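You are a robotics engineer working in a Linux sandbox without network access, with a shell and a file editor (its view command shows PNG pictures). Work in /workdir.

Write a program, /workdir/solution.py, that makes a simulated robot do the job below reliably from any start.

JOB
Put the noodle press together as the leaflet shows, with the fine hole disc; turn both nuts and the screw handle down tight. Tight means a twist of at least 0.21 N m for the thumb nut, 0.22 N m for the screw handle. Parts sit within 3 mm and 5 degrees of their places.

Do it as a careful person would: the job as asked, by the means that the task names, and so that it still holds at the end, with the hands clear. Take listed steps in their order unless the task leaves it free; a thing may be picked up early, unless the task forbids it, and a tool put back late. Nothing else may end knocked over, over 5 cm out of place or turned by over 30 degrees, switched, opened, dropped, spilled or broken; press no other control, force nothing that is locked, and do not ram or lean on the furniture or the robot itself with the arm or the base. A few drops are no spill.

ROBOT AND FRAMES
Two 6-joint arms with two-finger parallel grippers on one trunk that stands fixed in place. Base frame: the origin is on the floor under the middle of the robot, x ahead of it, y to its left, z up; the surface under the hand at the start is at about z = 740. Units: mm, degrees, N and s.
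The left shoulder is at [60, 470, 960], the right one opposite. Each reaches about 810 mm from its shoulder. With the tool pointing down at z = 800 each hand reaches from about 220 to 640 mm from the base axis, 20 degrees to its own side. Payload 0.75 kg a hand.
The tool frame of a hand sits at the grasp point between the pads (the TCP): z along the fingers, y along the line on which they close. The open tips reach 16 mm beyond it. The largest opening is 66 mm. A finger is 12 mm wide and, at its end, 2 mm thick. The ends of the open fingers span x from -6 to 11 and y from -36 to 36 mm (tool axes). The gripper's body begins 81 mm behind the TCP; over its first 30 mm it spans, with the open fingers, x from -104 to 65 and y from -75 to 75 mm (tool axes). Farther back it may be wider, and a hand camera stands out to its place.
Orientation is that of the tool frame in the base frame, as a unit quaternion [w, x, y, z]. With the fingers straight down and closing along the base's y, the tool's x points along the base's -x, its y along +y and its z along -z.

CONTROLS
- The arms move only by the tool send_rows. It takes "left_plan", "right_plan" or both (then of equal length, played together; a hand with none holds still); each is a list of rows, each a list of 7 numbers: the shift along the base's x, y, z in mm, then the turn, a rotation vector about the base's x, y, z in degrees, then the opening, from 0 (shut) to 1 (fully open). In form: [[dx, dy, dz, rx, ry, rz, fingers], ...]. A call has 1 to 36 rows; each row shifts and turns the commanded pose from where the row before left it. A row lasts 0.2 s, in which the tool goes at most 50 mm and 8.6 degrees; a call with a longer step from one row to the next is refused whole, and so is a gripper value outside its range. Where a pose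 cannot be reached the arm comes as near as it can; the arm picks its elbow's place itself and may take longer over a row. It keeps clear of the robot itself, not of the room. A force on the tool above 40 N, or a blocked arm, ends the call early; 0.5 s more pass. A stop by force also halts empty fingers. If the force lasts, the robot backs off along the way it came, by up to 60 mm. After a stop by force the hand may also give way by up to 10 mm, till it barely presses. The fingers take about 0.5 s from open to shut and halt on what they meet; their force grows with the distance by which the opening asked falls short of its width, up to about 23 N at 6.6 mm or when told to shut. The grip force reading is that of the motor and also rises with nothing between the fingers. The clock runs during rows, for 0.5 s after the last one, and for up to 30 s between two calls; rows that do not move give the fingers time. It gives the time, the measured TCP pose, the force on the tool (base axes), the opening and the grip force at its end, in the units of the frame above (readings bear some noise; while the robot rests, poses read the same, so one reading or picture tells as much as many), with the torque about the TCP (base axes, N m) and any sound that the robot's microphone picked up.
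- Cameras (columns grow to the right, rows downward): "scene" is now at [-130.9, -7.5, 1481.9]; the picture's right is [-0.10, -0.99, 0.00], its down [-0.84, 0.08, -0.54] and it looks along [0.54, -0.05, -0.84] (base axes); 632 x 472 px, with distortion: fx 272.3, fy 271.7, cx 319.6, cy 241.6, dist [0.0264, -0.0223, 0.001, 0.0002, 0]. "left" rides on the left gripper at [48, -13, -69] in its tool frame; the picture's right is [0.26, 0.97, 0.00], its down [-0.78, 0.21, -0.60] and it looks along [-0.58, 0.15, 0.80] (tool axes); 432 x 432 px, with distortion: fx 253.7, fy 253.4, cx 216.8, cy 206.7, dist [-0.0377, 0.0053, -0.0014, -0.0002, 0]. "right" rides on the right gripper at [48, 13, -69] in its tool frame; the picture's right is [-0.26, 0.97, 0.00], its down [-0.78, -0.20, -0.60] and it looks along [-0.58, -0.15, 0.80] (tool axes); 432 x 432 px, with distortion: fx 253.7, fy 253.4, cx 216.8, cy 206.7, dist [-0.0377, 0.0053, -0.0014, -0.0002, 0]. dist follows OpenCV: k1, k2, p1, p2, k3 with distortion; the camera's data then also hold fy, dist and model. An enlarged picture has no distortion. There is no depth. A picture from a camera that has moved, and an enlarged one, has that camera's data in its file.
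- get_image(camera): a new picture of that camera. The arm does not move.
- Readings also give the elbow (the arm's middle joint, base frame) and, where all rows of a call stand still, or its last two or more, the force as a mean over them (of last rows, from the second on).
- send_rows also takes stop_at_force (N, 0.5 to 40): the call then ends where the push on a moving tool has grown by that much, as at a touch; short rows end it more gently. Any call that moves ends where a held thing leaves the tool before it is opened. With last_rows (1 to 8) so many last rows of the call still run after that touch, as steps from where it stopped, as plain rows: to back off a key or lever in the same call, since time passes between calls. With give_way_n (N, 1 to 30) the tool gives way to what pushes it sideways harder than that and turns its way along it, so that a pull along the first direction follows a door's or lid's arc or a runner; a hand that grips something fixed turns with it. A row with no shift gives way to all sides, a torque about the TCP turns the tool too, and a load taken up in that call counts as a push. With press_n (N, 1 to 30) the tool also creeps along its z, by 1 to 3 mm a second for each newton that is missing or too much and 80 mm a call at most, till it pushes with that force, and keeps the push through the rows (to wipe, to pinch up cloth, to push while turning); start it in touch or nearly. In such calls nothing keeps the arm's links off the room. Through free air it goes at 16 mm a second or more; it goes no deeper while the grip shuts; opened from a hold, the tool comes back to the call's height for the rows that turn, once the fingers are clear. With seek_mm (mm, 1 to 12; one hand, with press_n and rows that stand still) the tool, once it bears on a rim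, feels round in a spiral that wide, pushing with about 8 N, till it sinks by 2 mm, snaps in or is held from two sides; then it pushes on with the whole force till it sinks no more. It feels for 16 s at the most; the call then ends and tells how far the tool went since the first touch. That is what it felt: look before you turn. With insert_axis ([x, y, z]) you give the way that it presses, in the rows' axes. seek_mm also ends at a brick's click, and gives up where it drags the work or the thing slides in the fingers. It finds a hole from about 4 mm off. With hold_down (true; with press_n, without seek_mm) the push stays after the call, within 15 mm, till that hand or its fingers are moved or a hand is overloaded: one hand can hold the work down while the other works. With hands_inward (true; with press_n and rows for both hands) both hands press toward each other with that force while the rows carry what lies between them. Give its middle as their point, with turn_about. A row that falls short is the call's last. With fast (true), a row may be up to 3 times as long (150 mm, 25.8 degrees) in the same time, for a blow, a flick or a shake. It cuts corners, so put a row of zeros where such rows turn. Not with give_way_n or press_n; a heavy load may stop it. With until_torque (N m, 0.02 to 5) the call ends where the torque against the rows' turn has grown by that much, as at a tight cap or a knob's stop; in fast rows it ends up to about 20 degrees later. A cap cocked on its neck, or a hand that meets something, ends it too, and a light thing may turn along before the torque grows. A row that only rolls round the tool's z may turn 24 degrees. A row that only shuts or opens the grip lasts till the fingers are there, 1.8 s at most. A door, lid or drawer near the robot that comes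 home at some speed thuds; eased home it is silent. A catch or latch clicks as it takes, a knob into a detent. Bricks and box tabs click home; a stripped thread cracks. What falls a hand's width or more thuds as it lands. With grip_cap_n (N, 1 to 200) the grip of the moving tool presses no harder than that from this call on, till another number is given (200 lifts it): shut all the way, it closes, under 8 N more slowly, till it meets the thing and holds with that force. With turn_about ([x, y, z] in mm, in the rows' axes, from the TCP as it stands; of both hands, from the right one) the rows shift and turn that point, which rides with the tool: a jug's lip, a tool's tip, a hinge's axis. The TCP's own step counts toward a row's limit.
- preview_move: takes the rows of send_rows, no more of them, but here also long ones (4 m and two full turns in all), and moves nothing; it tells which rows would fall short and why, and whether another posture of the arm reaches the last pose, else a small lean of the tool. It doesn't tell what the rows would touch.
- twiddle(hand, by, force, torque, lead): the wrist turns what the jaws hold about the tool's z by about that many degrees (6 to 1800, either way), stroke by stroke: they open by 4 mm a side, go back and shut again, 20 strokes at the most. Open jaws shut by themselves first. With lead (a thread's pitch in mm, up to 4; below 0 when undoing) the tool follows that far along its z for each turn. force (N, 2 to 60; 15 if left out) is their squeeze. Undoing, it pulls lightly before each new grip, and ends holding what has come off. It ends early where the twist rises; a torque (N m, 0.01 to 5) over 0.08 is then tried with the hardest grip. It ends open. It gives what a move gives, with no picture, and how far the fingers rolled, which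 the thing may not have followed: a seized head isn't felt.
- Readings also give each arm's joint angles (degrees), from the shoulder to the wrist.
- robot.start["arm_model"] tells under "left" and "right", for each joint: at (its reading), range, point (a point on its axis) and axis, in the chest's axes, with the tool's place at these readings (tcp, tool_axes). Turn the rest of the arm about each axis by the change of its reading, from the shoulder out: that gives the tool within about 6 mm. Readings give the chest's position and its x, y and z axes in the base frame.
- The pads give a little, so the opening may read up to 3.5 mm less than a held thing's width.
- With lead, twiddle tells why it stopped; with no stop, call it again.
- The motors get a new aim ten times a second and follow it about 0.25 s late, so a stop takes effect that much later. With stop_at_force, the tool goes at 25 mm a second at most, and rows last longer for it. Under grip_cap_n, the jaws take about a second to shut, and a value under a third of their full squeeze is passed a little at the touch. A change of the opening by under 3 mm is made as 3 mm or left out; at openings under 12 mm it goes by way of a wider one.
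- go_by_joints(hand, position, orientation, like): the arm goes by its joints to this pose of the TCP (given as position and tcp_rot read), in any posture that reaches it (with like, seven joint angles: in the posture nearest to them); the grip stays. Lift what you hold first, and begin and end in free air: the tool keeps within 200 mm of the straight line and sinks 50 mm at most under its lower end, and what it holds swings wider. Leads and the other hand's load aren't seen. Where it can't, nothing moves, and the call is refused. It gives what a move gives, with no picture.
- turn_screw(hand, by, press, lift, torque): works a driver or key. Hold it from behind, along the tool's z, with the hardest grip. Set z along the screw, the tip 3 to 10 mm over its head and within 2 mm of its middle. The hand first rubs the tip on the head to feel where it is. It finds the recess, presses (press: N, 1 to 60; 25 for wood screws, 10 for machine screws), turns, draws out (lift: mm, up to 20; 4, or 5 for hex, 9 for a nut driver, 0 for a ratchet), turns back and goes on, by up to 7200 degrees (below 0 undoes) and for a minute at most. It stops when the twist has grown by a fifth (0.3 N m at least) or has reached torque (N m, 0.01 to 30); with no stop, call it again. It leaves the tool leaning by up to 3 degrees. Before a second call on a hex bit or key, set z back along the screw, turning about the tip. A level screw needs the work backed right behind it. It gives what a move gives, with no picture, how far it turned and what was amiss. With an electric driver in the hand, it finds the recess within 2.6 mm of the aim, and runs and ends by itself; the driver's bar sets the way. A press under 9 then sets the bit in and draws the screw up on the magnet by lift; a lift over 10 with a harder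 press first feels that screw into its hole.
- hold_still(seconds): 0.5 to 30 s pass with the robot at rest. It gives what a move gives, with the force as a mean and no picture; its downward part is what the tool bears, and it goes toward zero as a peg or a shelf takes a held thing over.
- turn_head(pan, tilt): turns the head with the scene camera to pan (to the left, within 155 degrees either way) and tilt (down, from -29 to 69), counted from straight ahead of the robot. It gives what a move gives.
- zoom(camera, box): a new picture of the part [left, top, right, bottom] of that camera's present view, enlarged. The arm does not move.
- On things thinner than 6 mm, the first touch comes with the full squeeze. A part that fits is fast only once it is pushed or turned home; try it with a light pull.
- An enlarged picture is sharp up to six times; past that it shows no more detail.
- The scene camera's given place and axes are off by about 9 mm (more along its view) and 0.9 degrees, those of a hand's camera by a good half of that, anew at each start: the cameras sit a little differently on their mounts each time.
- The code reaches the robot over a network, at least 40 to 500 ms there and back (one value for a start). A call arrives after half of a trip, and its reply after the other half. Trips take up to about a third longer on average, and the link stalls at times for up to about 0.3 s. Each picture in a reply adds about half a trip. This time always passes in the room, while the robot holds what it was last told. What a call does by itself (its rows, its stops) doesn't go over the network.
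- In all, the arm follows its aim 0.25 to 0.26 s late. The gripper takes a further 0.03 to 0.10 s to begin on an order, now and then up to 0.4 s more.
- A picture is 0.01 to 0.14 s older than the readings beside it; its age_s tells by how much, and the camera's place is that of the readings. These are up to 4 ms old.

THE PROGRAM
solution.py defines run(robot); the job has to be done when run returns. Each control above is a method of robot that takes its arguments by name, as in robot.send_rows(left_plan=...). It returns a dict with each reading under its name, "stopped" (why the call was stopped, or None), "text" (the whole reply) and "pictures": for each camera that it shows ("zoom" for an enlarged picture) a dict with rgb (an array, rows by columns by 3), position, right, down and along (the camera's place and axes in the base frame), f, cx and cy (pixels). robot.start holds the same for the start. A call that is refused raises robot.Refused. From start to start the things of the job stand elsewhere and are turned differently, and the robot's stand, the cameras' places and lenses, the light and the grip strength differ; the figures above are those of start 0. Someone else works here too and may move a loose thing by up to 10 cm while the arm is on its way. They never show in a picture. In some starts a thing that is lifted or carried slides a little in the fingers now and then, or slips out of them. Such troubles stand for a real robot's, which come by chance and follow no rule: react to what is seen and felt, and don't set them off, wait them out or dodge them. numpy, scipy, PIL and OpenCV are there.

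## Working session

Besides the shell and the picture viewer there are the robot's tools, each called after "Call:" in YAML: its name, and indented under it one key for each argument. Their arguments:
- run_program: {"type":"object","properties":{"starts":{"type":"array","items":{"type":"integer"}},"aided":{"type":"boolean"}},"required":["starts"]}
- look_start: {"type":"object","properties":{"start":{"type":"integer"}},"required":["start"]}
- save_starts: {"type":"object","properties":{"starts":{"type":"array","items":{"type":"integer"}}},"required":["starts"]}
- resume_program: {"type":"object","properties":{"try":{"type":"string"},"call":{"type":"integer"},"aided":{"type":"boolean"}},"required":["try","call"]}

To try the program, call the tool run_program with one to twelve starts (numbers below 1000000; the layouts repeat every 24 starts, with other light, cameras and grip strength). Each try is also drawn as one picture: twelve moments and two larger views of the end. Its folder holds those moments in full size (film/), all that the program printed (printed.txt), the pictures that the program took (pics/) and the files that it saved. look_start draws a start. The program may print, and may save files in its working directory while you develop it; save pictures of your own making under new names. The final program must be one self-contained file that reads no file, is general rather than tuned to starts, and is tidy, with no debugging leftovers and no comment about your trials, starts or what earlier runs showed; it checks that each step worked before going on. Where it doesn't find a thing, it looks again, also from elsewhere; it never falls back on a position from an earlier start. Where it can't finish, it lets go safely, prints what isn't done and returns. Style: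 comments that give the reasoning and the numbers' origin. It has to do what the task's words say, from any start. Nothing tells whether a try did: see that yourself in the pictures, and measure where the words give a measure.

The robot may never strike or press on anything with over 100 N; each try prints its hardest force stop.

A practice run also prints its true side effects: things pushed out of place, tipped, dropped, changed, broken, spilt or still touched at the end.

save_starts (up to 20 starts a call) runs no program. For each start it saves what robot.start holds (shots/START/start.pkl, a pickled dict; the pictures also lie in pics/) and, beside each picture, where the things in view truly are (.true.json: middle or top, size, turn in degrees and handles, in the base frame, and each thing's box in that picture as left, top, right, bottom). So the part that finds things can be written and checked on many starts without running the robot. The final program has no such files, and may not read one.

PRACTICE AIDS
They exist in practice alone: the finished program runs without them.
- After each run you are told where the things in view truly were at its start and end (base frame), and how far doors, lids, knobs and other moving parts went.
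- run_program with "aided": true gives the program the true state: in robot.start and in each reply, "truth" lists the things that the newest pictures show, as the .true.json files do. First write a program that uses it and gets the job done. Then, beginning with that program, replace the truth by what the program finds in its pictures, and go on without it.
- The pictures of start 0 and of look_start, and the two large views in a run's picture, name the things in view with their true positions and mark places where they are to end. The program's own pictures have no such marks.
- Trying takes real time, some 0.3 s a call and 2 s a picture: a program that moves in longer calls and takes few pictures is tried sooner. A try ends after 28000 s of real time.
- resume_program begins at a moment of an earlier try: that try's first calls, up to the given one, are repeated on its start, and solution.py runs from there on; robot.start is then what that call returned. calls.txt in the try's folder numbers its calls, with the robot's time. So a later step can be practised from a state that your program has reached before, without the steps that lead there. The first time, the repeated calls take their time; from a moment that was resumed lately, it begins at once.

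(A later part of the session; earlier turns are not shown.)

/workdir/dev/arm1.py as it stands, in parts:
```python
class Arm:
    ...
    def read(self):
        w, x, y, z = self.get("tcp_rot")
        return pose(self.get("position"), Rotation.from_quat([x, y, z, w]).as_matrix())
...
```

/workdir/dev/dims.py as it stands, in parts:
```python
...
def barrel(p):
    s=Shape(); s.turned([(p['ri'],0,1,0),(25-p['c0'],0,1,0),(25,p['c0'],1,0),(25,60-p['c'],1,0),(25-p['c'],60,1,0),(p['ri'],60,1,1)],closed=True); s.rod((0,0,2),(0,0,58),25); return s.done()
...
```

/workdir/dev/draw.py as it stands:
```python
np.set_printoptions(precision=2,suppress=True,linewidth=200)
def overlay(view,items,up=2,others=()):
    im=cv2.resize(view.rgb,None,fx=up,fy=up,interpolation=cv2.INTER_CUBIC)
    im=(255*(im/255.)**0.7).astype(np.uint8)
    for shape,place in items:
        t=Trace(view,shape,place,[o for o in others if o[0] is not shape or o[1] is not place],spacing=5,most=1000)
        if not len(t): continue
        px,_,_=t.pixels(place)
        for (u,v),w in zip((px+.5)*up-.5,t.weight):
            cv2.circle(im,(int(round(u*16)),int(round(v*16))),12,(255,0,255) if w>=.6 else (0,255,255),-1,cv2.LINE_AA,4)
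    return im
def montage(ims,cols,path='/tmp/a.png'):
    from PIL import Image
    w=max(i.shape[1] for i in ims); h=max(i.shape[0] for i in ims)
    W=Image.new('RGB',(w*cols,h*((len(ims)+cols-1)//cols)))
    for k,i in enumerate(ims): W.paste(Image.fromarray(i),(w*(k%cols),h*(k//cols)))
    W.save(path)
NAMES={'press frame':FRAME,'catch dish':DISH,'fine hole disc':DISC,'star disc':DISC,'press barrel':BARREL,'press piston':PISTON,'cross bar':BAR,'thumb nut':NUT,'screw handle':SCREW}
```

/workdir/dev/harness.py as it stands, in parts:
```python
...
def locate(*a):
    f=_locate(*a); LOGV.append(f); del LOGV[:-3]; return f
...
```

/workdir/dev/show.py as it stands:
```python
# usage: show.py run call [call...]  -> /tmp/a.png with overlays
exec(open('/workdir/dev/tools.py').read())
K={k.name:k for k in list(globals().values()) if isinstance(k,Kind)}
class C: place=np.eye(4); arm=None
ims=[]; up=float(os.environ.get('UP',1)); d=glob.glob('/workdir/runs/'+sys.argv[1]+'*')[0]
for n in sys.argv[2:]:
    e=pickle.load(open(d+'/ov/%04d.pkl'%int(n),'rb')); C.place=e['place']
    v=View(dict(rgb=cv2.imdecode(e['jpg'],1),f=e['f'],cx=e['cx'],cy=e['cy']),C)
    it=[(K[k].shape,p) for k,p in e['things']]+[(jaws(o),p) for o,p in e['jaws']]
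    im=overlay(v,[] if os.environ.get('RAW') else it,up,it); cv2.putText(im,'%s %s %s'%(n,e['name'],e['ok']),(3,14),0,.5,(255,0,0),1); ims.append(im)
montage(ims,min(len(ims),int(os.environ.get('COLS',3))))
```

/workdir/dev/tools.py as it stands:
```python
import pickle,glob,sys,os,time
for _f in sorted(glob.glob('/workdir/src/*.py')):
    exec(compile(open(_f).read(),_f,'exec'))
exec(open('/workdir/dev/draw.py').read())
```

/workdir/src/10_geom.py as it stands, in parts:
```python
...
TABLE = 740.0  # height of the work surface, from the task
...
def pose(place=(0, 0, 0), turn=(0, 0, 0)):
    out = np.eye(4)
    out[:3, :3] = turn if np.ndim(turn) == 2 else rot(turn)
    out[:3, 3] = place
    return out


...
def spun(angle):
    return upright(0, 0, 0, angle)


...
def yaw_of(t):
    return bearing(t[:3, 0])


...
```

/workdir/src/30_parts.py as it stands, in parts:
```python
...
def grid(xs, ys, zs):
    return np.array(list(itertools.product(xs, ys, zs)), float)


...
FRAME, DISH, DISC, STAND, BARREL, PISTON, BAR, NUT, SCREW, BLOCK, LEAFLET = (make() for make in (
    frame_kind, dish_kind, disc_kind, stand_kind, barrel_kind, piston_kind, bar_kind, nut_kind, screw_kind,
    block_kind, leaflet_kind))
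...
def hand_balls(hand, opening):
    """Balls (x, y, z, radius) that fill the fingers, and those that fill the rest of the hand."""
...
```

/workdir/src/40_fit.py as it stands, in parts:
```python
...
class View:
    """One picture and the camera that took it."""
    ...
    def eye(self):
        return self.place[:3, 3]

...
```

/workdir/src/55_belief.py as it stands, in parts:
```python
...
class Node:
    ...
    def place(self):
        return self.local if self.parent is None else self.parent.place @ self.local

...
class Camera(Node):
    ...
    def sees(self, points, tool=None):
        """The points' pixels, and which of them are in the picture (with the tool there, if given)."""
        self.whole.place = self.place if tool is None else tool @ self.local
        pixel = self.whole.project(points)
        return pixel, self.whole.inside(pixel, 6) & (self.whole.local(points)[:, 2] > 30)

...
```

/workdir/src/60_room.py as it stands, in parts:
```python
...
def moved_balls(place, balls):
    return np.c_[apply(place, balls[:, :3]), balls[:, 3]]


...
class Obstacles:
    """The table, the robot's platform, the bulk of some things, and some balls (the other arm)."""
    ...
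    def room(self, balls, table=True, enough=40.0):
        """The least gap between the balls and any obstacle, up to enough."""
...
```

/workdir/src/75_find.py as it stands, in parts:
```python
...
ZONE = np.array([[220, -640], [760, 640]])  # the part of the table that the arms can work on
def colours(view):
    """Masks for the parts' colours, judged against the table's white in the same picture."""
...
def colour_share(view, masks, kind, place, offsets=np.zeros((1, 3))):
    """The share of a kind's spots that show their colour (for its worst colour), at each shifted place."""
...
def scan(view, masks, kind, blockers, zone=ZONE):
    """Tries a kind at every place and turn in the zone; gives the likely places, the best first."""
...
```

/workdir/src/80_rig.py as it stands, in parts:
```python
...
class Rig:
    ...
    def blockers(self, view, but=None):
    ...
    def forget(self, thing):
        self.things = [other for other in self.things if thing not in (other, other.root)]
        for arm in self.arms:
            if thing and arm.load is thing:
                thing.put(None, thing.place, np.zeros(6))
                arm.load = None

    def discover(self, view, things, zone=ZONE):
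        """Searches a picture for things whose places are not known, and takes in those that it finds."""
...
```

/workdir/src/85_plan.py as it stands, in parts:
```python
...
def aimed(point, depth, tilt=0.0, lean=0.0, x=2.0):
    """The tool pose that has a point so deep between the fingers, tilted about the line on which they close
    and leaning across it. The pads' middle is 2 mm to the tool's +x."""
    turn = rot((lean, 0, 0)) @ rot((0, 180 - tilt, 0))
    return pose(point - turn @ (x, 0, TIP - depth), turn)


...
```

```bash
cd /workdir; echo == 3; grep -v "crept\|settle" runs/033_start3/printed.txt | cut -c1-150 | awk '/WOKE/,0' | grep -v "scene sees [^f]" | awk '/HAUL/{f=1} f' | head -40;  grep -v "sees\|crept\|settle\|push short" runs/033_start3/printed.txt | cut -c1-150 | head -30; echo == 1; grep -v "crept\|settle\|scene sees" runs/033_start1/printed.txt | cut -c1-150 | grep -B22 -A12 -m1 "FORGET first nut"; grep -v "sees\|crept\|settle\|push short\|stroke\|checkp" runs/033_start1/printed.txt | cut -c1-150 | grep -A3 "inspected dish\|hauled\|Trying"|head -50
```

```text
== 3
[159 t=301] HAUL left 75.0 15 [  5.  139.9   0.    0.   -0.    1.8] ['barrel']
    [162] left sees frame   ok sc 0.79 n 345 sur 0.2 d [ 0.9  0.2 -0.1  0.  -0.1  0.1] err [-0.4 -1.4 -0.1] tilt 0.1/0
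    [168] left sees frame   ok sc 0.77 n 325 sur 0.2 d [ 0.5  0.1 -0.2  0.  -0.   0.1] err [-0.2 -1.4 -0.1] tilt 0.1/0
    push short [ 5.2 14.  -0.4] [9.5, -21.1, -10.3]
    [172] left sees frame   ok sc 0.85 n 199 sur 0.1 d [-0.3 -0.2  0.   0.1  0.  -0.5] err [-0.2 -1.3 -0.1] tilt 0.0/0
    push short [11.8 21.9 -0.3] [-1.7, -19.2, -9.3]
    [174] left sees frame   ok sc 0.84 n 207 sur 0.2 d [-1.3 -0.3 -0.4 -0.1 -0.  -0.1] err [-0.3 -1.3 -0.3] tilt 0.1/0
    push short [10.5 22.  -0.2] [0.6, -18.8, -2.4]
    [176] left sees frame   ok sc 0.87 n 161 sur 1.1 d [-1.6 -0.   0.4 -0.1 -0.   2.7] err [-0.3 -1.2 -0. ] tilt 0.2/0
    push short [ 8.  19.8 -0.2] [2.1, -20.0, -4.7]
    [178] left sees frame   ok sc 0.82 n 158 sur 0.2 d [-1.2 -0.3 -0.1 -0.   0.   0.2] err [ 0.4 -1.9 -0.1] tilt 0.2/0
    push short [ 6.2 19.6 -0. ] [2.2, -19.3, -4.7]
    [180] left sees frame   ok sc 0.88 n 148 sur 0.3 d [-1.6 -0.5  0.1  0.1 -0.1 -0.1] err [-0.1 -1.6 -0. ] tilt 0.2/0
    push short [ 6.2 20.6 -0. ] [2.4, -19.1, -3.5]
    [182] left sees frame   ok sc 0.81 n 145 sur 0.1 d [-0.7 -0.3  0.2  0.   0.   0.1] err [ 0.1 -1.7  0.1] tilt 0.1/0
    push short [ 5.3 19.5  0.3] [0.7, -17.4, -4.4]
    [184] left sees frame   ok sc 0.84 n 142 sur 0.1 d [-0.7 -0.1  0.1 -0.  -0.   0.2] err [ 0.1 -1.5  0.2] tilt 0.2/0
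    [188] left sees frame   ok sc 0.74 n 335 sur 0.1 d [ 0.   0.7  0.5 -0.  -0.  -0.3] err [ 0.2 -2.1 -0. ] tilt 0.0/0
[188 t=355]   hauled [-8.5 -0.9  0.   0.2  0.   0.7]
    TRUTH press frame [451.0, 188.0, 850.0] 89.0 0 [740.0, 960.0]
[188 t=355] ADVANCED dish False
    [209] scene sees frame   NO sc 0.09 n 624 sur 0.7 d [-1.5 -0.2 -0.1  0.  -0.   0. ] err [-34.8 -45.1  -0. ] tilt 0.0/0
[209 t=362]   FORGET frame [451.2 185.9 740. ]
    [209] scene sees first nut ok sc 0.93 n 61 sur 0.0 d [ 0.1 -0.  -0.2  0.   0.   0.4] err [-1.4 -0.9  1.8] tilt 0.0/0
[209 t=362]   SWEEP frame
Trying again, as the frame is not to be found.
    [269] scene sees first nut ok sc 0.89 n 61 sur 0.0 d [ 0.1 -0.  -0.2  0.   0.   0. ] err [-1.4 -0.8  1.8] tilt 0.0/0
[269 t=497]   SWEEP frame
Trying again, as the frame is not to be found.
    [328] scene sees first nut ok sc 0.88 n 61 sur 0.0 d [ 0.1 -0.  -0.3  0.   0.  -0.9] err [-1.4 -0.9  1.8] tilt 0.0/0
[328 t=628]   SWEEP frame
Trying again, as the frame is not to be found.
    [387] scene sees first nut ok sc 0.88 n 61 sur 0.0 d [ 0.2 -0.  -0.3  0.   0.  -0.9] err [-1.4 -0.9  1.8] tilt 0.0/0
[387 t=760]   SWEEP frame
Trying again, as the frame is not to be found.
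    [446] scene sees first nut ok sc 0.90 n 61 sur 0.0 d [ 0.2 -0.  -0.3  0.   0.   0. ] err [-1.3 -0.9  1.8] tilt 0.0/0
[446 t=893]   SWEEP frame
Trying again, as the frame is not to be found.
    [505] scene sees first nut ok sc 0.93 n 61 sur 0.0 d [ 0.2 -0.  -0.3  0.   0.  -0.1] err [-1.3 -0.9  1.8] tilt 0.0/0
[505 t=1024]   SWEEP frame
    holes 5
    holes 37
[46 t=94] WOKE near 289.0 missing []
== checkpoint 66 dish t=94 cpu=29
[66 t=94] PICK dish left cost 3.3 from [472.7 411.  740. ] to [455.6  46.  754. ] seat tilt 21 w 3.5
[84 t=142]   picked 3.5 28.0 in hand [-1.1 -0.9  0.4  0.8 -0.3  0. ]
[95 t=166]   lined [ 0.2 -0.6  0.6 -0.5  0.1  0.1]
[103 t=182]   inspected dish [-2.7 -1.1 14. ] tilt 0.0
    TRUTH press frame [455.0, 49.0, 850.0] 86.0 0 [740.0, 960.0]
    TRUTH catch dish [457.0, 46.0, 762.0] 33.0 0 [754.0, 771.0]
Trying again, as the left hand cannot reach that far.
== checkpoint 136 dish t=216 cpu=38
[136 t=216] PICK barrel left cost 1.9 from [455.9 270.5 740. ] to [448.4 350.  740. ] ASIDE tilt 0 w 50
  !! sound at 137 ['heard: thud']
[151 t=287]   picked 49.8 28.4 in hand [-0.4 -0.3 -0.4  0.1 -0.2 -0. ]
[159 t=301] HAUL left 75.0 15 [  5.  139.9   0.    0.   -0.    1.8] ['barrel']
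[188 t=355]   hauled [-8.5 -0.9  0.   0.2  0.   0.7]
    TRUTH press frame [451.0, 188.0, 850.0] 89.0 0 [740.0, 960.0]
[188 t=355] ADVANCED dish False
[209 t=362]   FORGET frame [451.2 185.9 740. ]
[209 t=362]   SWEEP frame
Trying again, as the frame is not to be found.
[269 t=497]   SWEEP frame
Trying again, as the frame is not to be found.
[328 t=628]   SWEEP frame
Trying again, as the frame is not to be found.
[387 t=760]   SWEEP frame
Trying again, as the frame is not to be found.
[446 t=893]   SWEEP frame
Trying again, as the frame is not to be found.
== 1
    [656] left sees frame   ok sc 0.85 n 19 sur 0.1 d [-0.5 -0.1  0.1 -0.   0.1  0. ] err [-0.6  2.6 -0. ] tilt 0.0/0
    [656] left sees first nut ok sc 0.61 n 171 sur 0.1 d [ 0.1 -0.2  0.5 -0.1 -0.  -0. ] err [-0.9  3.7  0.6] tilt 0.8/0
[658 t=937]   stroke first nut [0.6 4.9 0.7] off [-0.2  1.4 -1.2  0.  -0.1 -0.2] open 28.4 25.2
    [662] left sees frame   ok sc 0.81 n 21 sur 0.1 d [-0.7 -0.1  0.2 -0.   0.1 -0. ] err [-0.6  2.6 -0. ] tilt 0.0/0
    [662] left sees first nut ok sc 0.61 n 172 sur 0.0 d [-0.1  0.1 -0.1 -0.   0.1 -0.1] err [-1.   3.7  1.5] tilt 0.8/0
[665 t=951]   stroke first nut [0.6 3.7 0.7] off [ 0.2 -0.3  0.2 -0.1  0.1 -0.5] open 29.1 25.0
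    [669] left sees frame   ok sc 0.82 n 22 sur 0.0 d [-0.1 -0.1 -0.1 -0.   0.   0. ] err [-0.6  2.6 -0. ] tilt 0.0/0
    [669] left sees first nut ok sc 0.64 n 172 sur 0.2 d [ 0.1 -0.2  0.3  0.2  0.3 -0.1] err [-0.9  3.7  1.5] tilt 0.6/0
[671 t=963]   stroke first nut [0.6 2.8 0.6] off [ 0.2  0.7 -0.1  0.3 -0.1  0.4] open 29.1 24.6
    [676] left sees frame   ok sc 0.83 n 23 sur 0.1 d [-0.5 -0.   0.2 -0.   0.1 -0. ] err [-0.6  2.7 -0. ] tilt 0.0/0
    [676] left sees first nut ok sc 0.57 n 170 sur 0.1 d [-0.  -0.2  0.2 -0.  -0.1  0.1] err [-0.9  3.6  1.6] tilt 0.6/0
[678 t=983]   stroke first nut [0.5 1.8 0.6] off [-0.2  1.5 -0.7  0.2 -0.2  0.2] open 28.1 24.7
    [683] left sees frame   ok sc 0.80 n 30 sur 0.1 d [-0.3  0.   0.4 -0.   0.  -0. ] err [-0.7  2.7 -0. ] tilt 0.0/0
    [683] left sees first nut ok sc 0.54 n 172 sur 0.1 d [-0.   0.1 -0.3 -0.1 -0.2 -2.1] err [-1.   3.7  1.3] tilt 0.7/0
[686 t=1008]   stroke first nut [0.5 0.6 0.6] off [ 0.   0.2  1.2 -0.  -0.2 -0.2] open 28.6 24.8
    [691] left sees frame   ok sc 0.82 n 32 sur 0.1 d [-0.2 -0.2  0.4 -0.   0.   0. ] err [-0.7  2.7 -0. ] tilt 0.1/0
    [691] left sees first nut ok sc 0.49 n 166 sur 0.0 d [ 0.  -0.   0.   0.1  0.  -0.2] err [-1.   3.7  1.2] tilt 0.6/0
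[694 t=1030]   stroke first nut [ 0.6 -0.5  0.5] off [ 0.   0.3 -0.3 -0.1  0.1  0.1] open 29.0 25.0
  !! stop at call 695 send_rows stopped in row 5 (left hand): the torque grew by the amount asked; the commanded pose is now the measured one
[700 t=1039]   TWIST 0.24 idle 0.05 29.1
    [703] left sees frame   ok sc 0.69 n 25 sur 0.0 d [-0.2 -0.   0.1 -0.   0.  -0. ] err [-0.7  2.7 -0. ] tilt 0.1/0
    [703] left sees first nut NO sc 0.37 n 163 sur 0.2 d [-0.   0.3  0.1  0.1  0.1 -0. ] err [-1.   3.7  1.1] tilt 0.6/0
[703 t=1042]   FORGET first nut [252.   95.6 943.3]
Trying again, as the first nut is not to be seen on its thread.
== checkpoint 719 first nut t=1048 cpu=117
[719 t=1048]   SWEEP first nut
Trying again, as the first nut is not to be found.
== checkpoint 778 first nut t=1152 cpu=123
[778 t=1152]   SWEEP first nut
Trying again, as the first nut is not to be found.
== checkpoint 835 first nut t=1252 cpu=129
[835 t=1252]   SWEEP first nut
Trying again, as the first nut is not to be found.
== checkpoint 892 first nut t=1349 cpu=134
[892 t=1349]   SWEEP first nut
[95 t=155]   inspected dish [ 2.1 -0.7 14.1] tilt 0.0
    TRUTH press frame [390.0, 58.0, 850.0] 7.0 0 [740.0, 960.0]
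    TRUTH catch dish [393.0, 56.0, 762.0] -115.0 0 [754.0, 771.0]
[113 t=187]   lined [ 0.3  0.1 -0.4  0.2  0.1 -0.1]
[121 t=201]   inspected dish [ 1.3  0.9 14.1] tilt 0.0
    TRUTH press frame [390.0, 58.0, 850.0] 7.0 0 [740.0, 960.0]
    TRUTH catch dish [392.0, 58.0, 762.0] -116.0 0 [754.0, 771.0]
[121 t=201] ADVANCED dish True
--
Trying again, as the disc is not where it was.
[156 t=223] PICK disc left cost 3.2 from [351.9 297.3 752. ] to [388.3  61.  815. ] seat tilt 0 w 51
[158 t=235]   FORGET disc [351.9 297.3 752. ]
Trying again, as the disc is not where it was.
[174 t=240] PICK disc left cost 3.2 from [351.8 297.3 752. ] to [388.3  61.  815. ] seat tilt 0 w 51
[176 t=252]   FORGET disc [351.8 297.3 752. ]
Trying again, as the disc is not where it was.
[192 t=256] PICK disc left cost 3.2 from [351.8 297.2 752. ] to [388.3  61.  815. ] seat tilt 0 w 51
[194 t=268]   FORGET disc [351.8 297.2 752. ]
Trying again, as the disc is not where it was.
[210 t=272] PICK disc left cost 3.2 from [351.8 297.2 752. ] to [388.3  61.  815. ] seat tilt 0 w 51
[212 t=284]   FORGET disc [351.8 297.2 752. ]
Trying again, as the disc is not where it was.
[228 t=288] PICK disc left cost 3.2 from [351.8 297.2 752. ] to [388.3  61.  814.9] seat tilt 0 w 51
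[230 t=301]   FORGET disc [351.8 297.2 752. ]
Trying again, as the disc is not where it was.
[246 t=305] PICK disc left cost 3.2 from [351.8 297.2 752. ] to [388.3  61.  814.9] seat tilt 0 w 51
    holes 20
[262 t=337]   picked 49.0 24.9 in hand [-0.1  0.4 -1.1  0.5  0.   0.2]
--
[441 t=590]   hauled [-4.   3.8  0.2 -0.  -0.   3.6]
    TRUTH press frame [327.0, 81.0, 850.0] -8.0 0 [740.0, 960.0]
    TRUTH catch dish [330.0, 79.0, 762.0] -130.0 0 [754.0, 771.0]
[441 t=590] ADVANCED bar False
--
Trying again, as the first nut is not to be seen on its thread.
[719 t=1048]   SWEEP first nut
Trying again, as the first nut is not to be found.
[778 t=1152]   SWEEP first nut
Trying again, as the first nut is not to be found.
[835 t=1252]   SWEEP first nut
Trying again, as the first nut is not to be found.
[892 t=1349]   SWEEP first nut
Trying again, as the first nut is not to be found.
[949 t=1446]   SWEEP first nut
Trying again, as the first nut is not to be found.
[1006 t=1543]   SWEEP first nut
Trying again, as the first nut is not to be found.
Giving up, as the first nut could not be put in its place.
Not done: first nut, second nut, screw
[1048 t=1640] END cpu 147
```

```bash
cd /workdir; UP=1.1 COLS=3 python3 dev/show.py 033_start1 158 176 703 && cp /tmp/a.png /tmp/b.png;  grep "^    \[158\]\|^    \[176\]\|^    \[25[0-9]\]" runs/033_start1/printed.txt; sed -n '185,195p' runs/033_start3/calls.txt; ls runs/033_start3/ov/*.jpg | head; python3 -c "
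import cv2,numpy as np
a=cv2.imread('/tmp/b.png');b=cv2.imread('runs/033_start3/ov/0209.jpg');print(a.shape,b.shape);b=cv2.resize(b,(a.shape[1],b.shape[0]*a.shape[1]//b.shape[1]));cv2.imwrite('/tmp/a.png',np.vstack([a,b]))" && echo ok
```

```text
    [158] left sees disc    NO sc 0.37 n 163 sur 0.8 d [ 0.3 -0.2 -0.5 -0.  -0.  -6.6] err [-2.1  3.3  0.5] tilt 0.0/0
    [176] left sees disc    NO sc 0.39 n 163 sur 0.7 d [ 0.5  0.2 -0.5  0.  -0.  -6.2] err [-2.2  3.3  0.5] tilt 0.0/0
    [250] left sees disc    ok sc 0.91 n 163 sur 4.0 d [ 1.3 -0.7 -3.   0.1  0.1  4.6] err [-1.7  3.1  0.5] tilt 0.0/0
    [256] left sees disc    ok sc 0.87 n 163 sur 0.2 d [ 0.3  0.  -0.3  0.   0.   0.1] err [-1.6  3.1  0.5] tilt 0.0/0
185 350.1 s send_rows
186 352.6 s send_rows
187 354.9 s send_rows
188 355.4 s zoom
189 362.5 s send_rows
190 362.9 s zoom
191 363.7 s zoom
192 364.4 s zoom
193 365.0 s zoom
194 365.7 s zoom
195 366.5 s zoom
runs/033_start3/ov/0022.jpg
runs/033_start3/ov/0066.jpg
runs/033_start3/ov/0136.jpg
runs/033_start3/ov/0209.jpg
runs/033_start3/ov/0269.jpg
runs/033_start3/ov/0328.jpg
runs/033_start3/ov/0387.jpg
runs/033_start3/ov/0446.jpg
runs/033_start3/ov/0505.jpg
(475, 1425, 3) (1394, 2394, 3)
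ok
```

View /tmp/a.png

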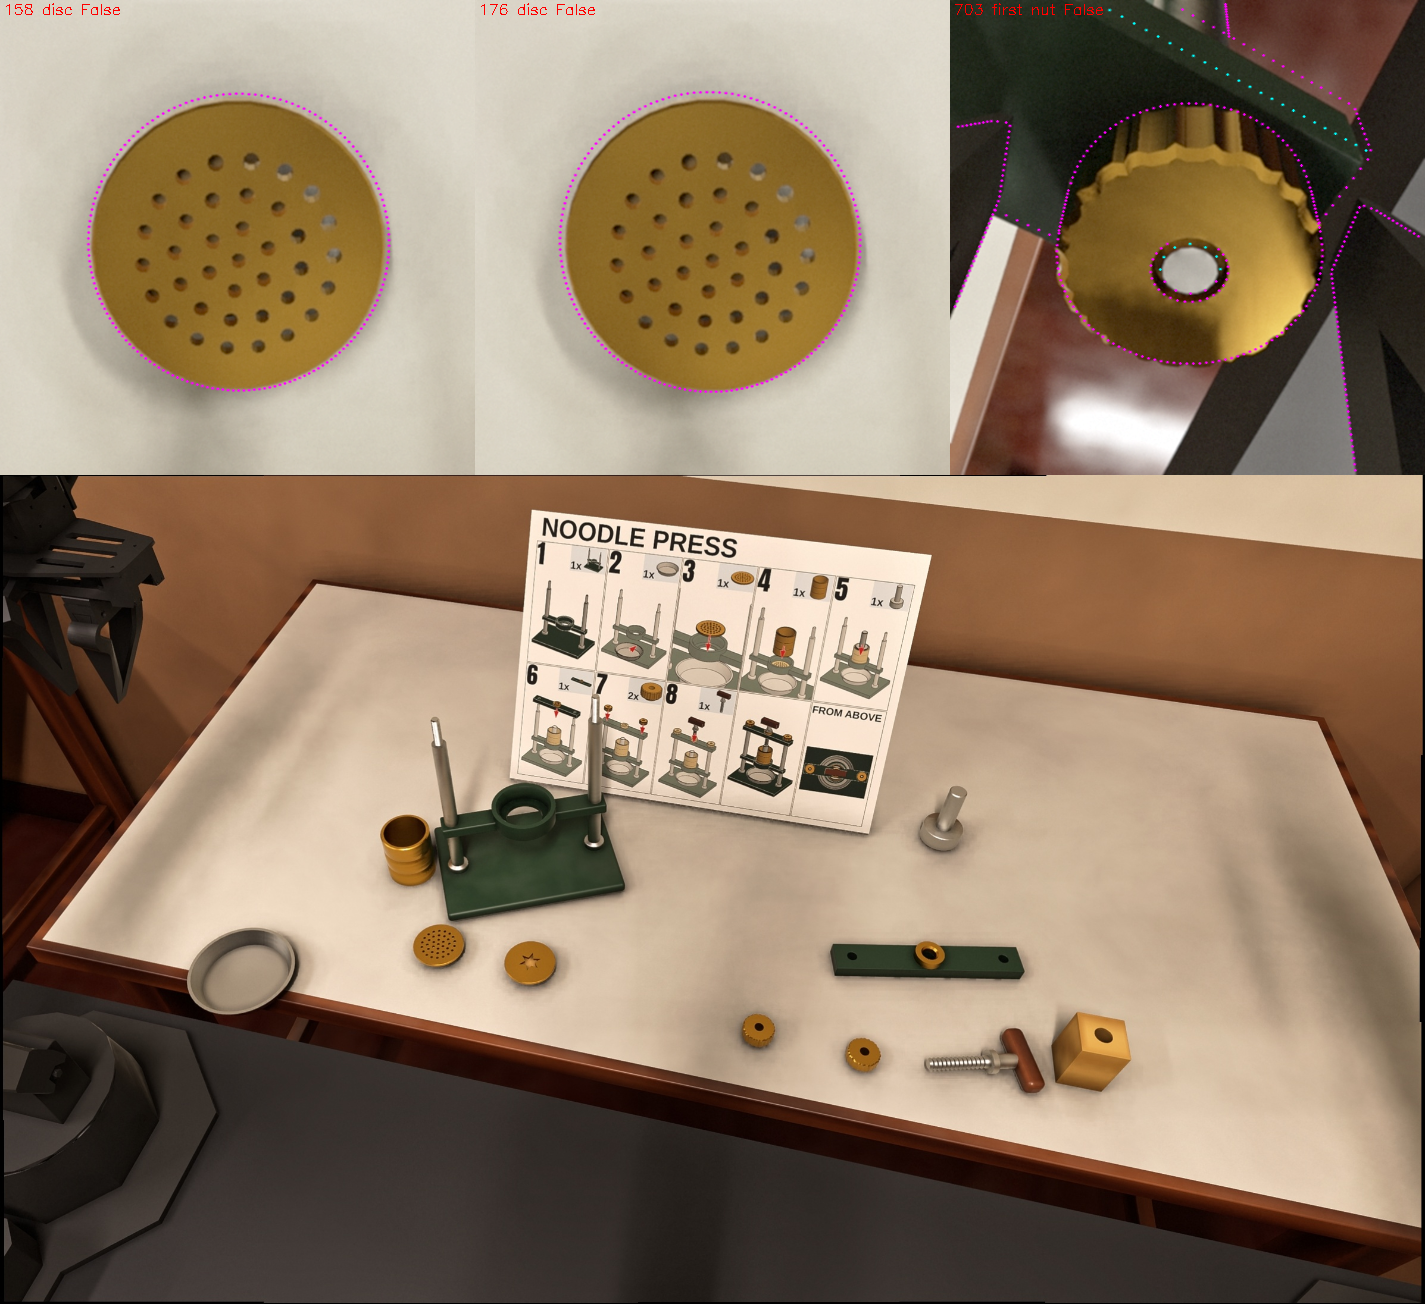

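```bash
cd /workdir; grep "^    \[209\]" runs/033_start3/printed.txt | cut -c1-150; grep "^    \[269\]" runs/033_start3/printed.txt | cut -c1-150;  ls runs/033_start3/film runs/033_start3/ck*; cat dev/offl.py | head -30; UP=1.2 python3 dev/show.py 033_start3 184 188
```

```text
    [209] scene sees frame   NO sc 0.09 n 624 sur 0.7 d [-1.5 -0.2 -0.1  0.  -0.   0. ] err [-34.8 -45.1  -0. ] tilt 0.0/0
    [209] scene sees bar     ok sc 0.90 n 360 sur 0.2 d [ 0.9 -0.3 -1.1 -0.   0.   0. ] err [-2.  -1.7  6.1] tilt 0.0/0
    [209] scene sees screw   ok sc 0.68 n 163 sur 0.0 d [ 0.3 -0.1 -0.4  0.   0.  -0. ] err [-2.1 -0.2 -0.5] tilt 93.0/93
    [209] scene sees barrel  ok sc 0.90 n 159 sur 0.7 d [-1.4 -1.2  1.9  0.  -0.  -0. ] err [-0.8 -2.4  0. ] tilt 0.1/0
    [209] scene sees block   ok sc 0.90 n 212 sur 0.3 d [-0.8  0.6  1.1  0.   0.  -0. ]
    [209] scene sees piston  ok sc 0.81 n 131 sur 0.0 d [ 0.3 -0.2 -0.3 -0.   0.  -0. ] err [ 0.1 -3.  -5.5] tilt 0.0/0
    [209] scene sees disc    ok sc 0.89 n 70 sur 0.1 d [ 0.3  0.2 -0.6 -0.   0.   0.1] err [ -0.4 -97.    0.5] tilt 0.0/0
    [209] scene sees disc    ok sc 0.88 n 69 sur 0.1 d [ 0.4  0.2 -0.6 -0.   0.   0. ] err [-0.7 -2.5  0.5] tilt 0.0/0
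    [209] scene sees first nut ok sc 0.93 n 61 sur 0.0 d [ 0.1 -0.  -0.2  0.   0.   0.4] err [-1.4 -0.9  1.8] tilt 0.0/0
    [209] scene sees second nut ok sc 0.80 n 63 sur 0.0 d [ 0.1 -0.  -0.2  0.   0.  -0.1] err [-1.3 -0.6  1.8] tilt 0.0/0
    [269] scene sees bar     ok sc 0.90 n 360 sur 0.2 d [ 0.8 -0.3 -1.1 -0.   0.  -0. ] err [-1.9 -1.5  6.1] tilt 0.0/0
    [269] scene sees screw   ok sc 0.68 n 163 sur 0.0 d [ 0.3 -0.1 -0.4  0.   0.  -0. ] err [-2.  -0.1 -0.5] tilt 93.0/93
    [269] scene sees barrel  ok sc 0.90 n 159 sur 0.5 d [-1.4 -0.7  1.7  0.  -0.  -0. ] err [-0.9 -2.4  0. ] tilt 0.1/0
    [269] scene sees block   ok sc 0.90 n 212 sur 0.3 d [-0.8  0.6  1.2  0.   0.1 -0. ]
    [269] scene sees piston  ok sc 0.80 n 131 sur 0.0 d [ 0.3 -0.1 -0.3 -0.   0.  -0. ] err [ 0.2 -3.  -5.5] tilt 0.0/0
    [269] scene sees disc    ok sc 0.91 n 70 sur 0.1 d [ 0.4  0.2 -0.5 -0.   0.   0. ] err [ -0.4 -97.    0.5] tilt 0.0/0
    [269] scene sees disc    ok sc 0.88 n 69 sur 0.1 d [ 0.4  0.3 -0.5 -0.   0.  -0. ] err [-0.7 -2.4  0.5] tilt 0.0/0
    [269] scene sees first nut ok sc 0.89 n 61 sur 0.0 d [ 0.1 -0.  -0.2  0.   0.   0. ] err [-1.4 -0.8  1.8] tilt 0.0/0
    [269] scene sees second nut ok sc 0.80 n 63 sur 0.0 d [ 0.1 -0.  -0.2  0.   0.  -0.2] err [-1.3 -0.6  1.8] tilt 0.0/0
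runs/033_start3/ck_136.pkl
runs/033_start3/ck_66.pkl

runs/033_start3/film:
00_0s.png
01_57s.png
02_94s.png
03_134s.png
04_192s.png
05_293s.png
06_363s.png
07_507s.png
08_709s.png
09_877s.png
10_1030s.png
11_1156s.png
# offline survey on the logged tiles
exec(open('/workdir/dev/tools.py').read())
class Fake:
    def __init__(s,st):
        s.L=pickle.load(open(f'/workdir/runs/011_start{st}/log.pkl','rb')); S=pickle.load(open(f'/workdir/shots/{st-24}/start.pkl','rb'))
        s.start=dict(s.L[0]['r'],arm_model=S['arm_model'],pictures=dict(S['pictures'],scene=s.L[0]['pic']))
def pano(rig,L,times=4.5):
    cam=rig.head; pts=grid(ZONE[:,0],ZONE[:,1],[TABLE,TABLE+200]); pts=np.r_[pts,[[850,0,1030]]]
    pixel=cam.sees(pts)[0]; low, high = pixel.min(0).clip(0, cam.size), pixel.max(0).clip(0, cam.size)
    f, centre = cam.whole.f * times, ((cam.whole.cx, cam.whole.cy) - low) * times
    size = tuple(int(v) for v in (high - low) * times)
    ramps = [np.minimum(np.arange(n), np.arange(n)[::-1]).clip(0, 40) for n in cam.size[::-1]]
    feather = np.outer(*ramps).astype(np.float32)[..., None]
    total = np.zeros((*size[::-1], 4), np.float32)
    for e in L[:12]:
        picture=e['pic']; w={'tile':1,'leaflet':.02,'full':.0003}[e['tag']]
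        scale = f / picture["f"]
        move = np.c_[np.eye(2) * scale, centre - scale * np.array([picture["cx"], picture["cy"]])]
        total += w*cv2.warpAffine(np.dstack([picture["rgb"] * feather, feather]), move, size)
    rgb = total[..., :3] / np.maximum(total[..., 3:], 1e-3)
    return View(dict(rgb=rgb.clip(0, 255).astype(np.uint8), f=f, cx=centre[0], cy=centre[1]), cam)
if __name__=='__main__':
    D=pickle.load(open('/workdir/dev/scn.pkl','rb'))
    _loc=locate
    for st in map(int,sys.argv[1:]):
        fk=Fake(st); rig=Rig(fk); v=pano(rig,fk.L); t0=time.time()
        log=[]
        def locate(view,shape,*a):
            f=_loc(view,shape,*a); log.append((shape,f)); return f
        rig.discover(v,[LEAFLET],np.array([[560,-250],[900,250]]))
```

```bash
cd /workdir; cat > dev/ck.py <<'EOF'
# offline helpers: load a checkpoint and a saved panorama
exec(open('/workdir/dev/tools.py').read())
np.set_printoptions(precision=1,suppress=True,linewidth=200)
def load(path):
    class U(pickle.Unpickler):
        def persistent_load(s,k): return None if k=='robot' else eval(k)
        def find_class(s,m,n): return globals()[n] if n in globals() and not m.startswith(('numpy','scipy','builtins','collections')) else super().find_class(m,n)
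    return U(open(glob.glob('/workdir/runs/'+path)[0],'rb')).load()
def pano(job,path,times=4.5):
    cam=job.rig.head; rgb=cv2.imread(glob.glob('/workdir/runs/'+path)[0])[...,::-1]
    pixel=cam.sees(np.r_[grid(*ZONE.T, (TABLE, TABLE + 100)), [[850, 0, TABLE + 290]]])[0]; low=pixel.min(0).clip(0,cam.size)
    c=((cam.whole.cx, cam.whole.cy) - low) * times
    return View(dict(rgb=rgb,f=cam.whole.f*times,cx=c[0],cy=c[1]),cam)
EOF
cat > /tmp/t.py <<'EOF'
exec(open('/workdir/dev/ck.py').read())
job=load('033_start3/ck_136.pkl'); rig=job.rig; v=pano(job,'033_start3/ov/0209.jpg')
rig.forget(job.dish); rig.forget(job.barrel); rig.forget(job.frame)
rig.discover(v,[job.barrel]); print(job.barrel.place[:3,3])
masks=colours(v); bl=rig.blockers(v); doubt = np.diag(np.square([5, 5, 0.012 * (v.eye[2] - TABLE), 1, 1, 4]))
for p in scan(v,masks,FRAME,bl):
    f=locate(v,FRAME.shape,p,doubt,bl)
    print(p[:3,3],yaw_of(p),f.place[:3,3],yaw_of(f.place),'%.2f %d %.2f'%(f.score,f.count,f.merit),colour_share(v,masks,FRAME,f.place),[(t.name,round(Obstacles([(t.kind,t.place)]).room(moved_balls(f.place,FRAME.balls),False))) for t in (job.leaflet,job.barrel)])
EOF
python3 /tmp/t.py
```

```text
[448.4 348.6 740. ]
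[478.4 225.2 740. ] 114.00000000000001 [486.6 229.1 738.4] 115.65646956093453 0.75 634 0.73 [0.9] [('leaflet', -10), ('barrel', 4)]
[494.2 233.1 740. ] 108.0 [487.6 229.5 737.5] 115.59096856417315 0.74 632 0.72 [0.9] [('leaflet', -12), ('barrel', 4)]
[462.6 217.3 740. ] 108.0 [485.5 228.8 739.4] 115.72541155364605 0.75 636 0.65 [0.9] [('leaflet', -11), ('barrel', 4)]
[510. 241. 740.] 114.00000000000001 [488.7 229.9 736.6] 115.63578705689741 0.73 632 0.65 [0.9] [('leaflet', -12), ('barrel', 4)]
[491.8 215.6 740. ] 108.0 [487.2 229.3 737.8] 115.57767787242034 0.75 632 0.70 [0.9] [('leaflet', -11), ('barrel', 4)]
[445.5 215.6 740. ] 126.0 [483.2 228.1 741.2] 116.06714650713982 0.69 636 0.47 [0.9] [('leaflet', -12), ('barrel', 4)]
[522.6 207.9 740. ] 36.0 [525.9 200.7 746.3] 41.07351649355206 0.24 579 0.22 [0.5] [('leaflet', -12), ('barrel', 40)]
[486.3 225.2 740. ] 48.00000000000001 [486.1 228.7 738.5] 48.1847763506099 0.27 605 0.26 [0.9] [('leaflet', -12), ('barrel', 18)]
```

```bash
cd /workdir; cat > /tmp/t.py <<'EOF'
exec(open('/workdir/dev/ck.py').read())
F=pose((500,0,740)); 
sets={'empty':[(FRAME,F)],'full':[(FRAME,F),(BARREL,F@pose((0,0,78))),(PISTON,F@pose((0,0,78))),(BAR,F@pose((0,0,190))),(NUT,F@pose((75,0,204))),(NUT,F@pose((-75,0,204)))]}
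for name,s in sets.items():
  ob=Obstacles(s)
  for lean in (21,25):
    print(name,'lean',lean,'   spin',*['%7d'%a for a in range(-80,81,10)])
    for tilt in (-60,-50,-40,-30,-20,0,20,30,40,50,60):
        row=[]
        for spin in range(-80,81,10):
            tool=F@pose((0,0,14))@spun(spin)@aimed((0,46,11.5),6.5,tilt,-lean)
            f,b=hand_balls('left',12)
            row.append('%3.0f/%3.0f'%(ob.room(moved_balls(tool,f),False),ob.room(moved_balls(tool,b))))
        print('      tilt %3d          '%tilt,*row)
EOF
python3 /tmp/t.py | cut -c1-170
```

```text
empty lean 21    spin     -80     -70     -60     -50     -40     -30     -20     -10       0      10      20      30      40      50      60      70      80
      tilt -60            -7/-20 -12/-20 -13/-20 -13/-20 -20/-20 -20/-20 -18/-20 -11/-20   1/-20   1/-20   1/-20   1/-20   1/-20   1/-20   1/-20   0/-20  -0/-20
      tilt -50           -10/  7 -12/ -3 -12/-14 -14/-13 -20/ -7 -20/-13 -19/-17 -10/-22   2/ -9   2/  1   2/  7   2/  7   2/  7   2/  7   2/  7   2/  7   2/  7
      tilt -40           -13/ -9 -13/-22 -19/-13 -19/-11 -18/-19 -21/-19 -17/-12  -6/-13  -1/ -9  -1/  3  -1/ 16  -1/ 29  -1/ 31  -1/ 31  -1/ 31  -1/ 29  -1/ 17
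      tilt -30           -12/-19 -17/ -7 -18/-14 -18/-20 -20/ -9 -20/-15 -11/-16  -4/-20  -4/ -7  -4/  6  -4/ 18  -4/ 30  -4/ 31  -4/ 31  -4/ 22  -4/ 10  -4/ -3
      tilt -20           -14/-10 -17/-20 -17/-12 -19/-14 -17/-19 -12/-16  -5/-10  -5/ -6  -5/  3  -5/ 13  -5/ 24  -5/ 32  -5/ 27  -5/ 15  -5/  2  -5/-10  -8/-22
      tilt   0           -13/-23 -13/-19 -13/ -8 -11/  1  -7/ 11  -7/ 18  -7/ 23  -7/ 28  -7/ 33  -7/ 33  -7/ 23  -7/ 10  -7/ -3  -7/-14 -10/-11 -13/ -7 -13/-20
      tilt  20           -13/  1  -7/  1  -6/  4  -6/ 11  -6/ 21  -6/ 31  -6/ 31  -6/ 22  -6/ 14  -6/  7  -6/  3 -10/ -3 -12/ -9 -18/-19 -18/-16 -16/-18 -15/-22
      tilt  30            -7/ -3  -4/  0  -4/  9  -4/ 21  -4/ 31  -4/ 31  -4/ 22  -4/ 11  -4/  0  -4/ -9 -10/-12 -18/-19 -18/-19 -17/-11 -17/-15 -17/-16 -13/ -5
      tilt  40            -2/  4  -2/ 14  -2/ 27  -2/ 33  -2/ 33  -2/ 29  -2/ 17  -2/  4  -2/ -9  -5/-22 -16/-17 -20/-13 -18/-13 -18/-21 -18/-10 -15/ -0 -12/ -3
      tilt  50             0/ 24   0/ 34   0/ 34   0/ 34   0/ 34   0/ 28   0/ 15   0/  2   0/ -9  -9/-14 -19/-15 -22/-22 -22/-15 -19/ -6 -18/  4 -12/  0 -13/  4
      tilt  60             1/ 22   1/ 22   1/ 22   1/ 22   1/ 22   1/ 16   1/  8   1/ -3   1/ -9 -10/-19 -21/-14 -21/ -8 -18/ -2 -15/  4 -12/ 10 -12/ 14  -9/ 22
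empty lean 25    spin     -80     -70     -60     -50     -40     -30     -20     -10       0      10      20      30      40      50      60      70      80
      tilt -60            -7/-19 -12/-19 -13/-19 -16/-19 -20/-19 -20/-19 -19/-19  -9/-19  -0/-19   0/-19   0/-19   0/-19   0/-19  -0/-19  -0/-19  -1/-19  -2/-19
      tilt -50           -11/  6 -12/ -3 -14/-10 -15/ -6 -21/ -6 -21/-15 -18/-18  -7/-16   2/ -3   2/  5   2/  6   2/  6   2/  6   2/  6   2/  6   2/  6   2/  6
      tilt -40           -14/ -9 -13/-16 -20/ -7 -20/-12 -18/-17 -23/-17 -14/-14  -3/-12   2/ -4   2/  8   2/ 21   2/ 32   2/ 32   2/ 32   2/ 32   2/ 30   2/ 17
      tilt -30           -12/-16 -16/ -4 -19/-16 -19/-18 -19/-11 -18/-17  -8/-21   0/-14   0/ -1   0/ 12   0/ 25   0/ 34   0/ 34   0/ 34   0/ 24   0/ 11  -1/ -2
      tilt -20           -14/ -8 -17/-18 -17/-14 -19/-14 -14/-20  -9/-14  -1/-11  -1/ -2  -1/  9  -1/ 20  -1/ 31  -1/ 34  -1/ 31  -1/ 18  -1/  5  -1/ -8  -7/-18
      tilt   0           -13/-14 -13/-19 -13/ -9  -8/  2  -2/ 11  -2/ 18  -2/ 24  -2/ 31  -2/ 35  -2/ 35  -2/ 29  -2/ 16  -2/  4  -2/ -7  -8/ -8 -13/ -7 -13/-15
      tilt  20           -13/  4  -6/ 12  -1/ 14  -1/ 21  -1/ 31  -1/ 34  -1/ 34  -1/ 28  -1/ 19  -1/ 10  -1/  3  -7/ -2 -11/-11 -16/-18 -18/-17 -17/-12 -14/-17
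      tilt  30            -6/  7  -0/ 10  -0/ 19  -0/ 30  -0/ 34  -0/ 34  -0/ 29  -0/ 18  -0/  6  -0/ -5  -6/-14 -16/-17 -18/-17 -18/-12 -18/-19 -17/-15 -14/ -3
      tilt  40             0/ 12   0/ 22   0/ 34   0/ 36   0/ 36   0/ 35   0/ 23   0/ 10   0/ -3  -2/-16 -12/-18 -20/-15 -20/-16 -19/-19 -19/-12 -15/  1 -12/  7
      tilt  50             0/ 30   0/ 37   0/ 37   0/ 37   0/ 37   0/ 33   0/ 20   0/  7   0/ -5  -6/-12 -19/-19 -20/-20 -23/-14 -19/ -7 -19/  5 -13/ 10 -14/ 12
      tilt  60             0/ 22   0/ 22   0/ 22   0/ 22   0/ 22   0/ 17   0/  9   0/  1   0/ -4  -8/-15 -18/-14 -22/-10 -18/ -2 -18/  5 -13/ 12 -12/ 21 -10/ 22
full lean 21    spin     -80     -70     -60     -50     -40     -30     -20     -10       0      10      20      30      40      50      60      70      80
      tilt -60            -7/-20 -12/-20 -13/-20 -13/-20 -20/-20 -20/-20 -18/-20 -11/-20   1/-20   1/-20   1/-20   1/-20   1/-20   1/-20   1/-20   0/-20  -0/-20
      tilt -50           -10/  7 -12/ -3 -12/-14 -14/-13 -20/ -7 -20/-13 -19/-17 -10/-22   2/ -9   2/  1   2/  7   2/  7   2/  7   2/  7   2/  7   2/  7   2/  7
      tilt -40           -13/ -9 -13/-22 -19/-13 -19/-11 -18/-19 -21/-19 -17/-12  -6/-13  -1/ -9  -1/  3  -1/ 16  -1/ 21  -1/ 21  -1/ 21  -1/ 21  -1/ 21  -1/ 17
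      tilt -30           -12/-19 -17/ -7 -18/-14 -18/-20 -20/ -9 -20/-15 -11/-16  -4/-20  -4/ -7  -4/  6  -4/  8  -4/  8  -4/  8  -4/  8  -4/  8  -4/  8  -4/ -3
      tilt -20           -14/-10 -17/-20 -17/-12 -19/-14 -17/-19 -12/-16  -5/-10  -5/ -6  -5/ -5  -5/ -5  -5/ -5  -5/ -5  -5/ -5  -5/ -5  -5/ -5  -5/-10  -8/-22
      tilt   0           -13/-23 -13/-19 -13/ -9 -11/ -9  -7/ -9  -7/ -9  -7/ -9  -7/ -9  -7/ -9  -7/ -9  -7/ -9  -7/ -9  -7/ -9  -7/-14 -10/-11 -13/ -9 -13/-20
      tilt  20           -13/ -8  -7/ -8  -6/ -7  -6/ -7  -6/ -7  -6/ -7  -6/ -7  -6/ -7  -6/ -7  -6/ -7  -6/ -7 -10/ -7 -12/ -9 -18/-19 -18/-16 -16/-18 -15/-22
      tilt  30            -7/-12  -4/ -9  -4/ -2  -4/ -1  -4/ -1  -4/ -1  -4/ -1  -4/ -1  -4/ -1  -4/ -9 -10/-12 -18/-19 -18/-19 -17/-11 -17/-15 -17/-16 -13/-12
      tilt  40            -2/ -8  -2/  5  -2/ 12  -2/ 12  -2/ 12  -2/ 12  -2/ 12  -2/  4  -2/ -9  -5/-22 -16/-17 -20/-13 -18/-13 -18/-21 -18/-10 -15/ -7 -12/-10
      tilt  50             0/ 16   0/ 26   0/ 26   0/ 26   0/ 26   0/ 26   0/ 15   0/  2   0/ -9  -9/-14 -19/-15 -22/-22 -22/-15 -19/ -6 -18/ -4 -12/ -3 -13/ -4
      tilt  60             1/ 22   1/ 22   1/ 22   1/ 22   1/ 22   1/ 16   1/  8   1/ -3   1/ -9 -10/-19 -21/-14 -21/ -8 -18/ -2 -15/  4 -12/  9 -12/  9  -9/ 16
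full lean 25    spin     -80     -70     -60     -50     -40     -30     -20     -10       0      10      20      30      40      50      60      70      80
      tilt -60            -7/-19 -12/-19 -13/-19 -16/-19 -20/-19 -20/-19 -19/-19  -9/-19  -0/-19   0/-19   0/-19   0/-19   0/-19  -0/-19  -0/-19  -1/-19  -2/-19
      tilt -50           -11/  6 -12/ -3 -14/-10 -15/ -6 -21/ -6 -21/-15 -18/-18  -7/-16   2/ -3   2/  5   2/  6   2/  6   2/  6   2/  6   2/  6   2/  6   2/  6
      tilt -40           -14/ -9 -13/-16 -20/ -7 -20/-12 -18/-17 -23/-17 -14/-14  -3/-12   2/ -4   2/  8   2/ 21   2/ 24   2/ 24   2/ 24   2/ 24   2/ 24   2/ 17
      tilt -30           -12/-16 -16/ -4 -19/-16 -19/-18 -19/-11 -18/-17  -8/-21   0/-14   0/ -1   0/ 12   0/ 12   0/ 12   0/ 12   0/ 12   0/ 12   0/ 11  -1/ -2
      tilt -20           -14/ -8 -17/-18 -17/-14 -19/-14 -14/-20  -9/-14  -1/-11  -1/ -2  -1/  1  -1/  1  -1/  1  -1/  1  -1/  1  -1/  1  -1/  1  -1/ -8  -7/-18
      tilt   0           -13/-14 -13/-19 -13/ -9  -8/ -4  -2/ -4  -2/ -4  -2/ -4  -2/ -4  -2/ -4  -2/ -4  -2/ -4  -2/ -4  -2/ -4  -2/ -7  -8/ -8 -13/ -7 -13/-15
      tilt  20           -13/ -1  -6/ -1  -1/ -1  -1/ -1  -1/ -1  -1/ -1  -1/ -1  -1/ -1  -1/ -1  -1/ -1  -1/ -1  -7/ -2 -11/-11 -16/-18 -18/-17 -17/-12 -14/-17
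      tilt  30            -6/  0  -0/  2  -0/  5  -0/  5  -0/  5  -0/  5  -0/  5  -0/  5  -0/  5  -0/ -5  -6/-14 -16/-17 -18/-17 -18/-12 -18/-19 -17/-15 -14/ -3
      tilt  40             0/  2   0/ 12   0/ 16   0/ 16   0/ 16   0/ 16   0/ 16   0/ 10   0/ -3  -2/-16 -12/-18 -20/-15 -20/-16 -19/-19 -19/-12 -15/  1 -12/  1
      tilt  50             0/ 21   0/ 28   0/ 28   0/ 28   0/ 28   0/ 28   0/ 20   0/  7   0/ -5  -6/-12 -19/-19 -20/-20 -23/-14 -19/ -7 -19/  5 -13/  7 -14/  6
      tilt  60             0/ 22   0/ 22   0/ 22   0/ 22   0/ 22   0/ 17   0/  9   0/  1   0/ -4  -8/-15 -18/-14 -22/-10 -18/ -2 -18/  5 -13/ 12 -12/ 17 -10/ 22
```

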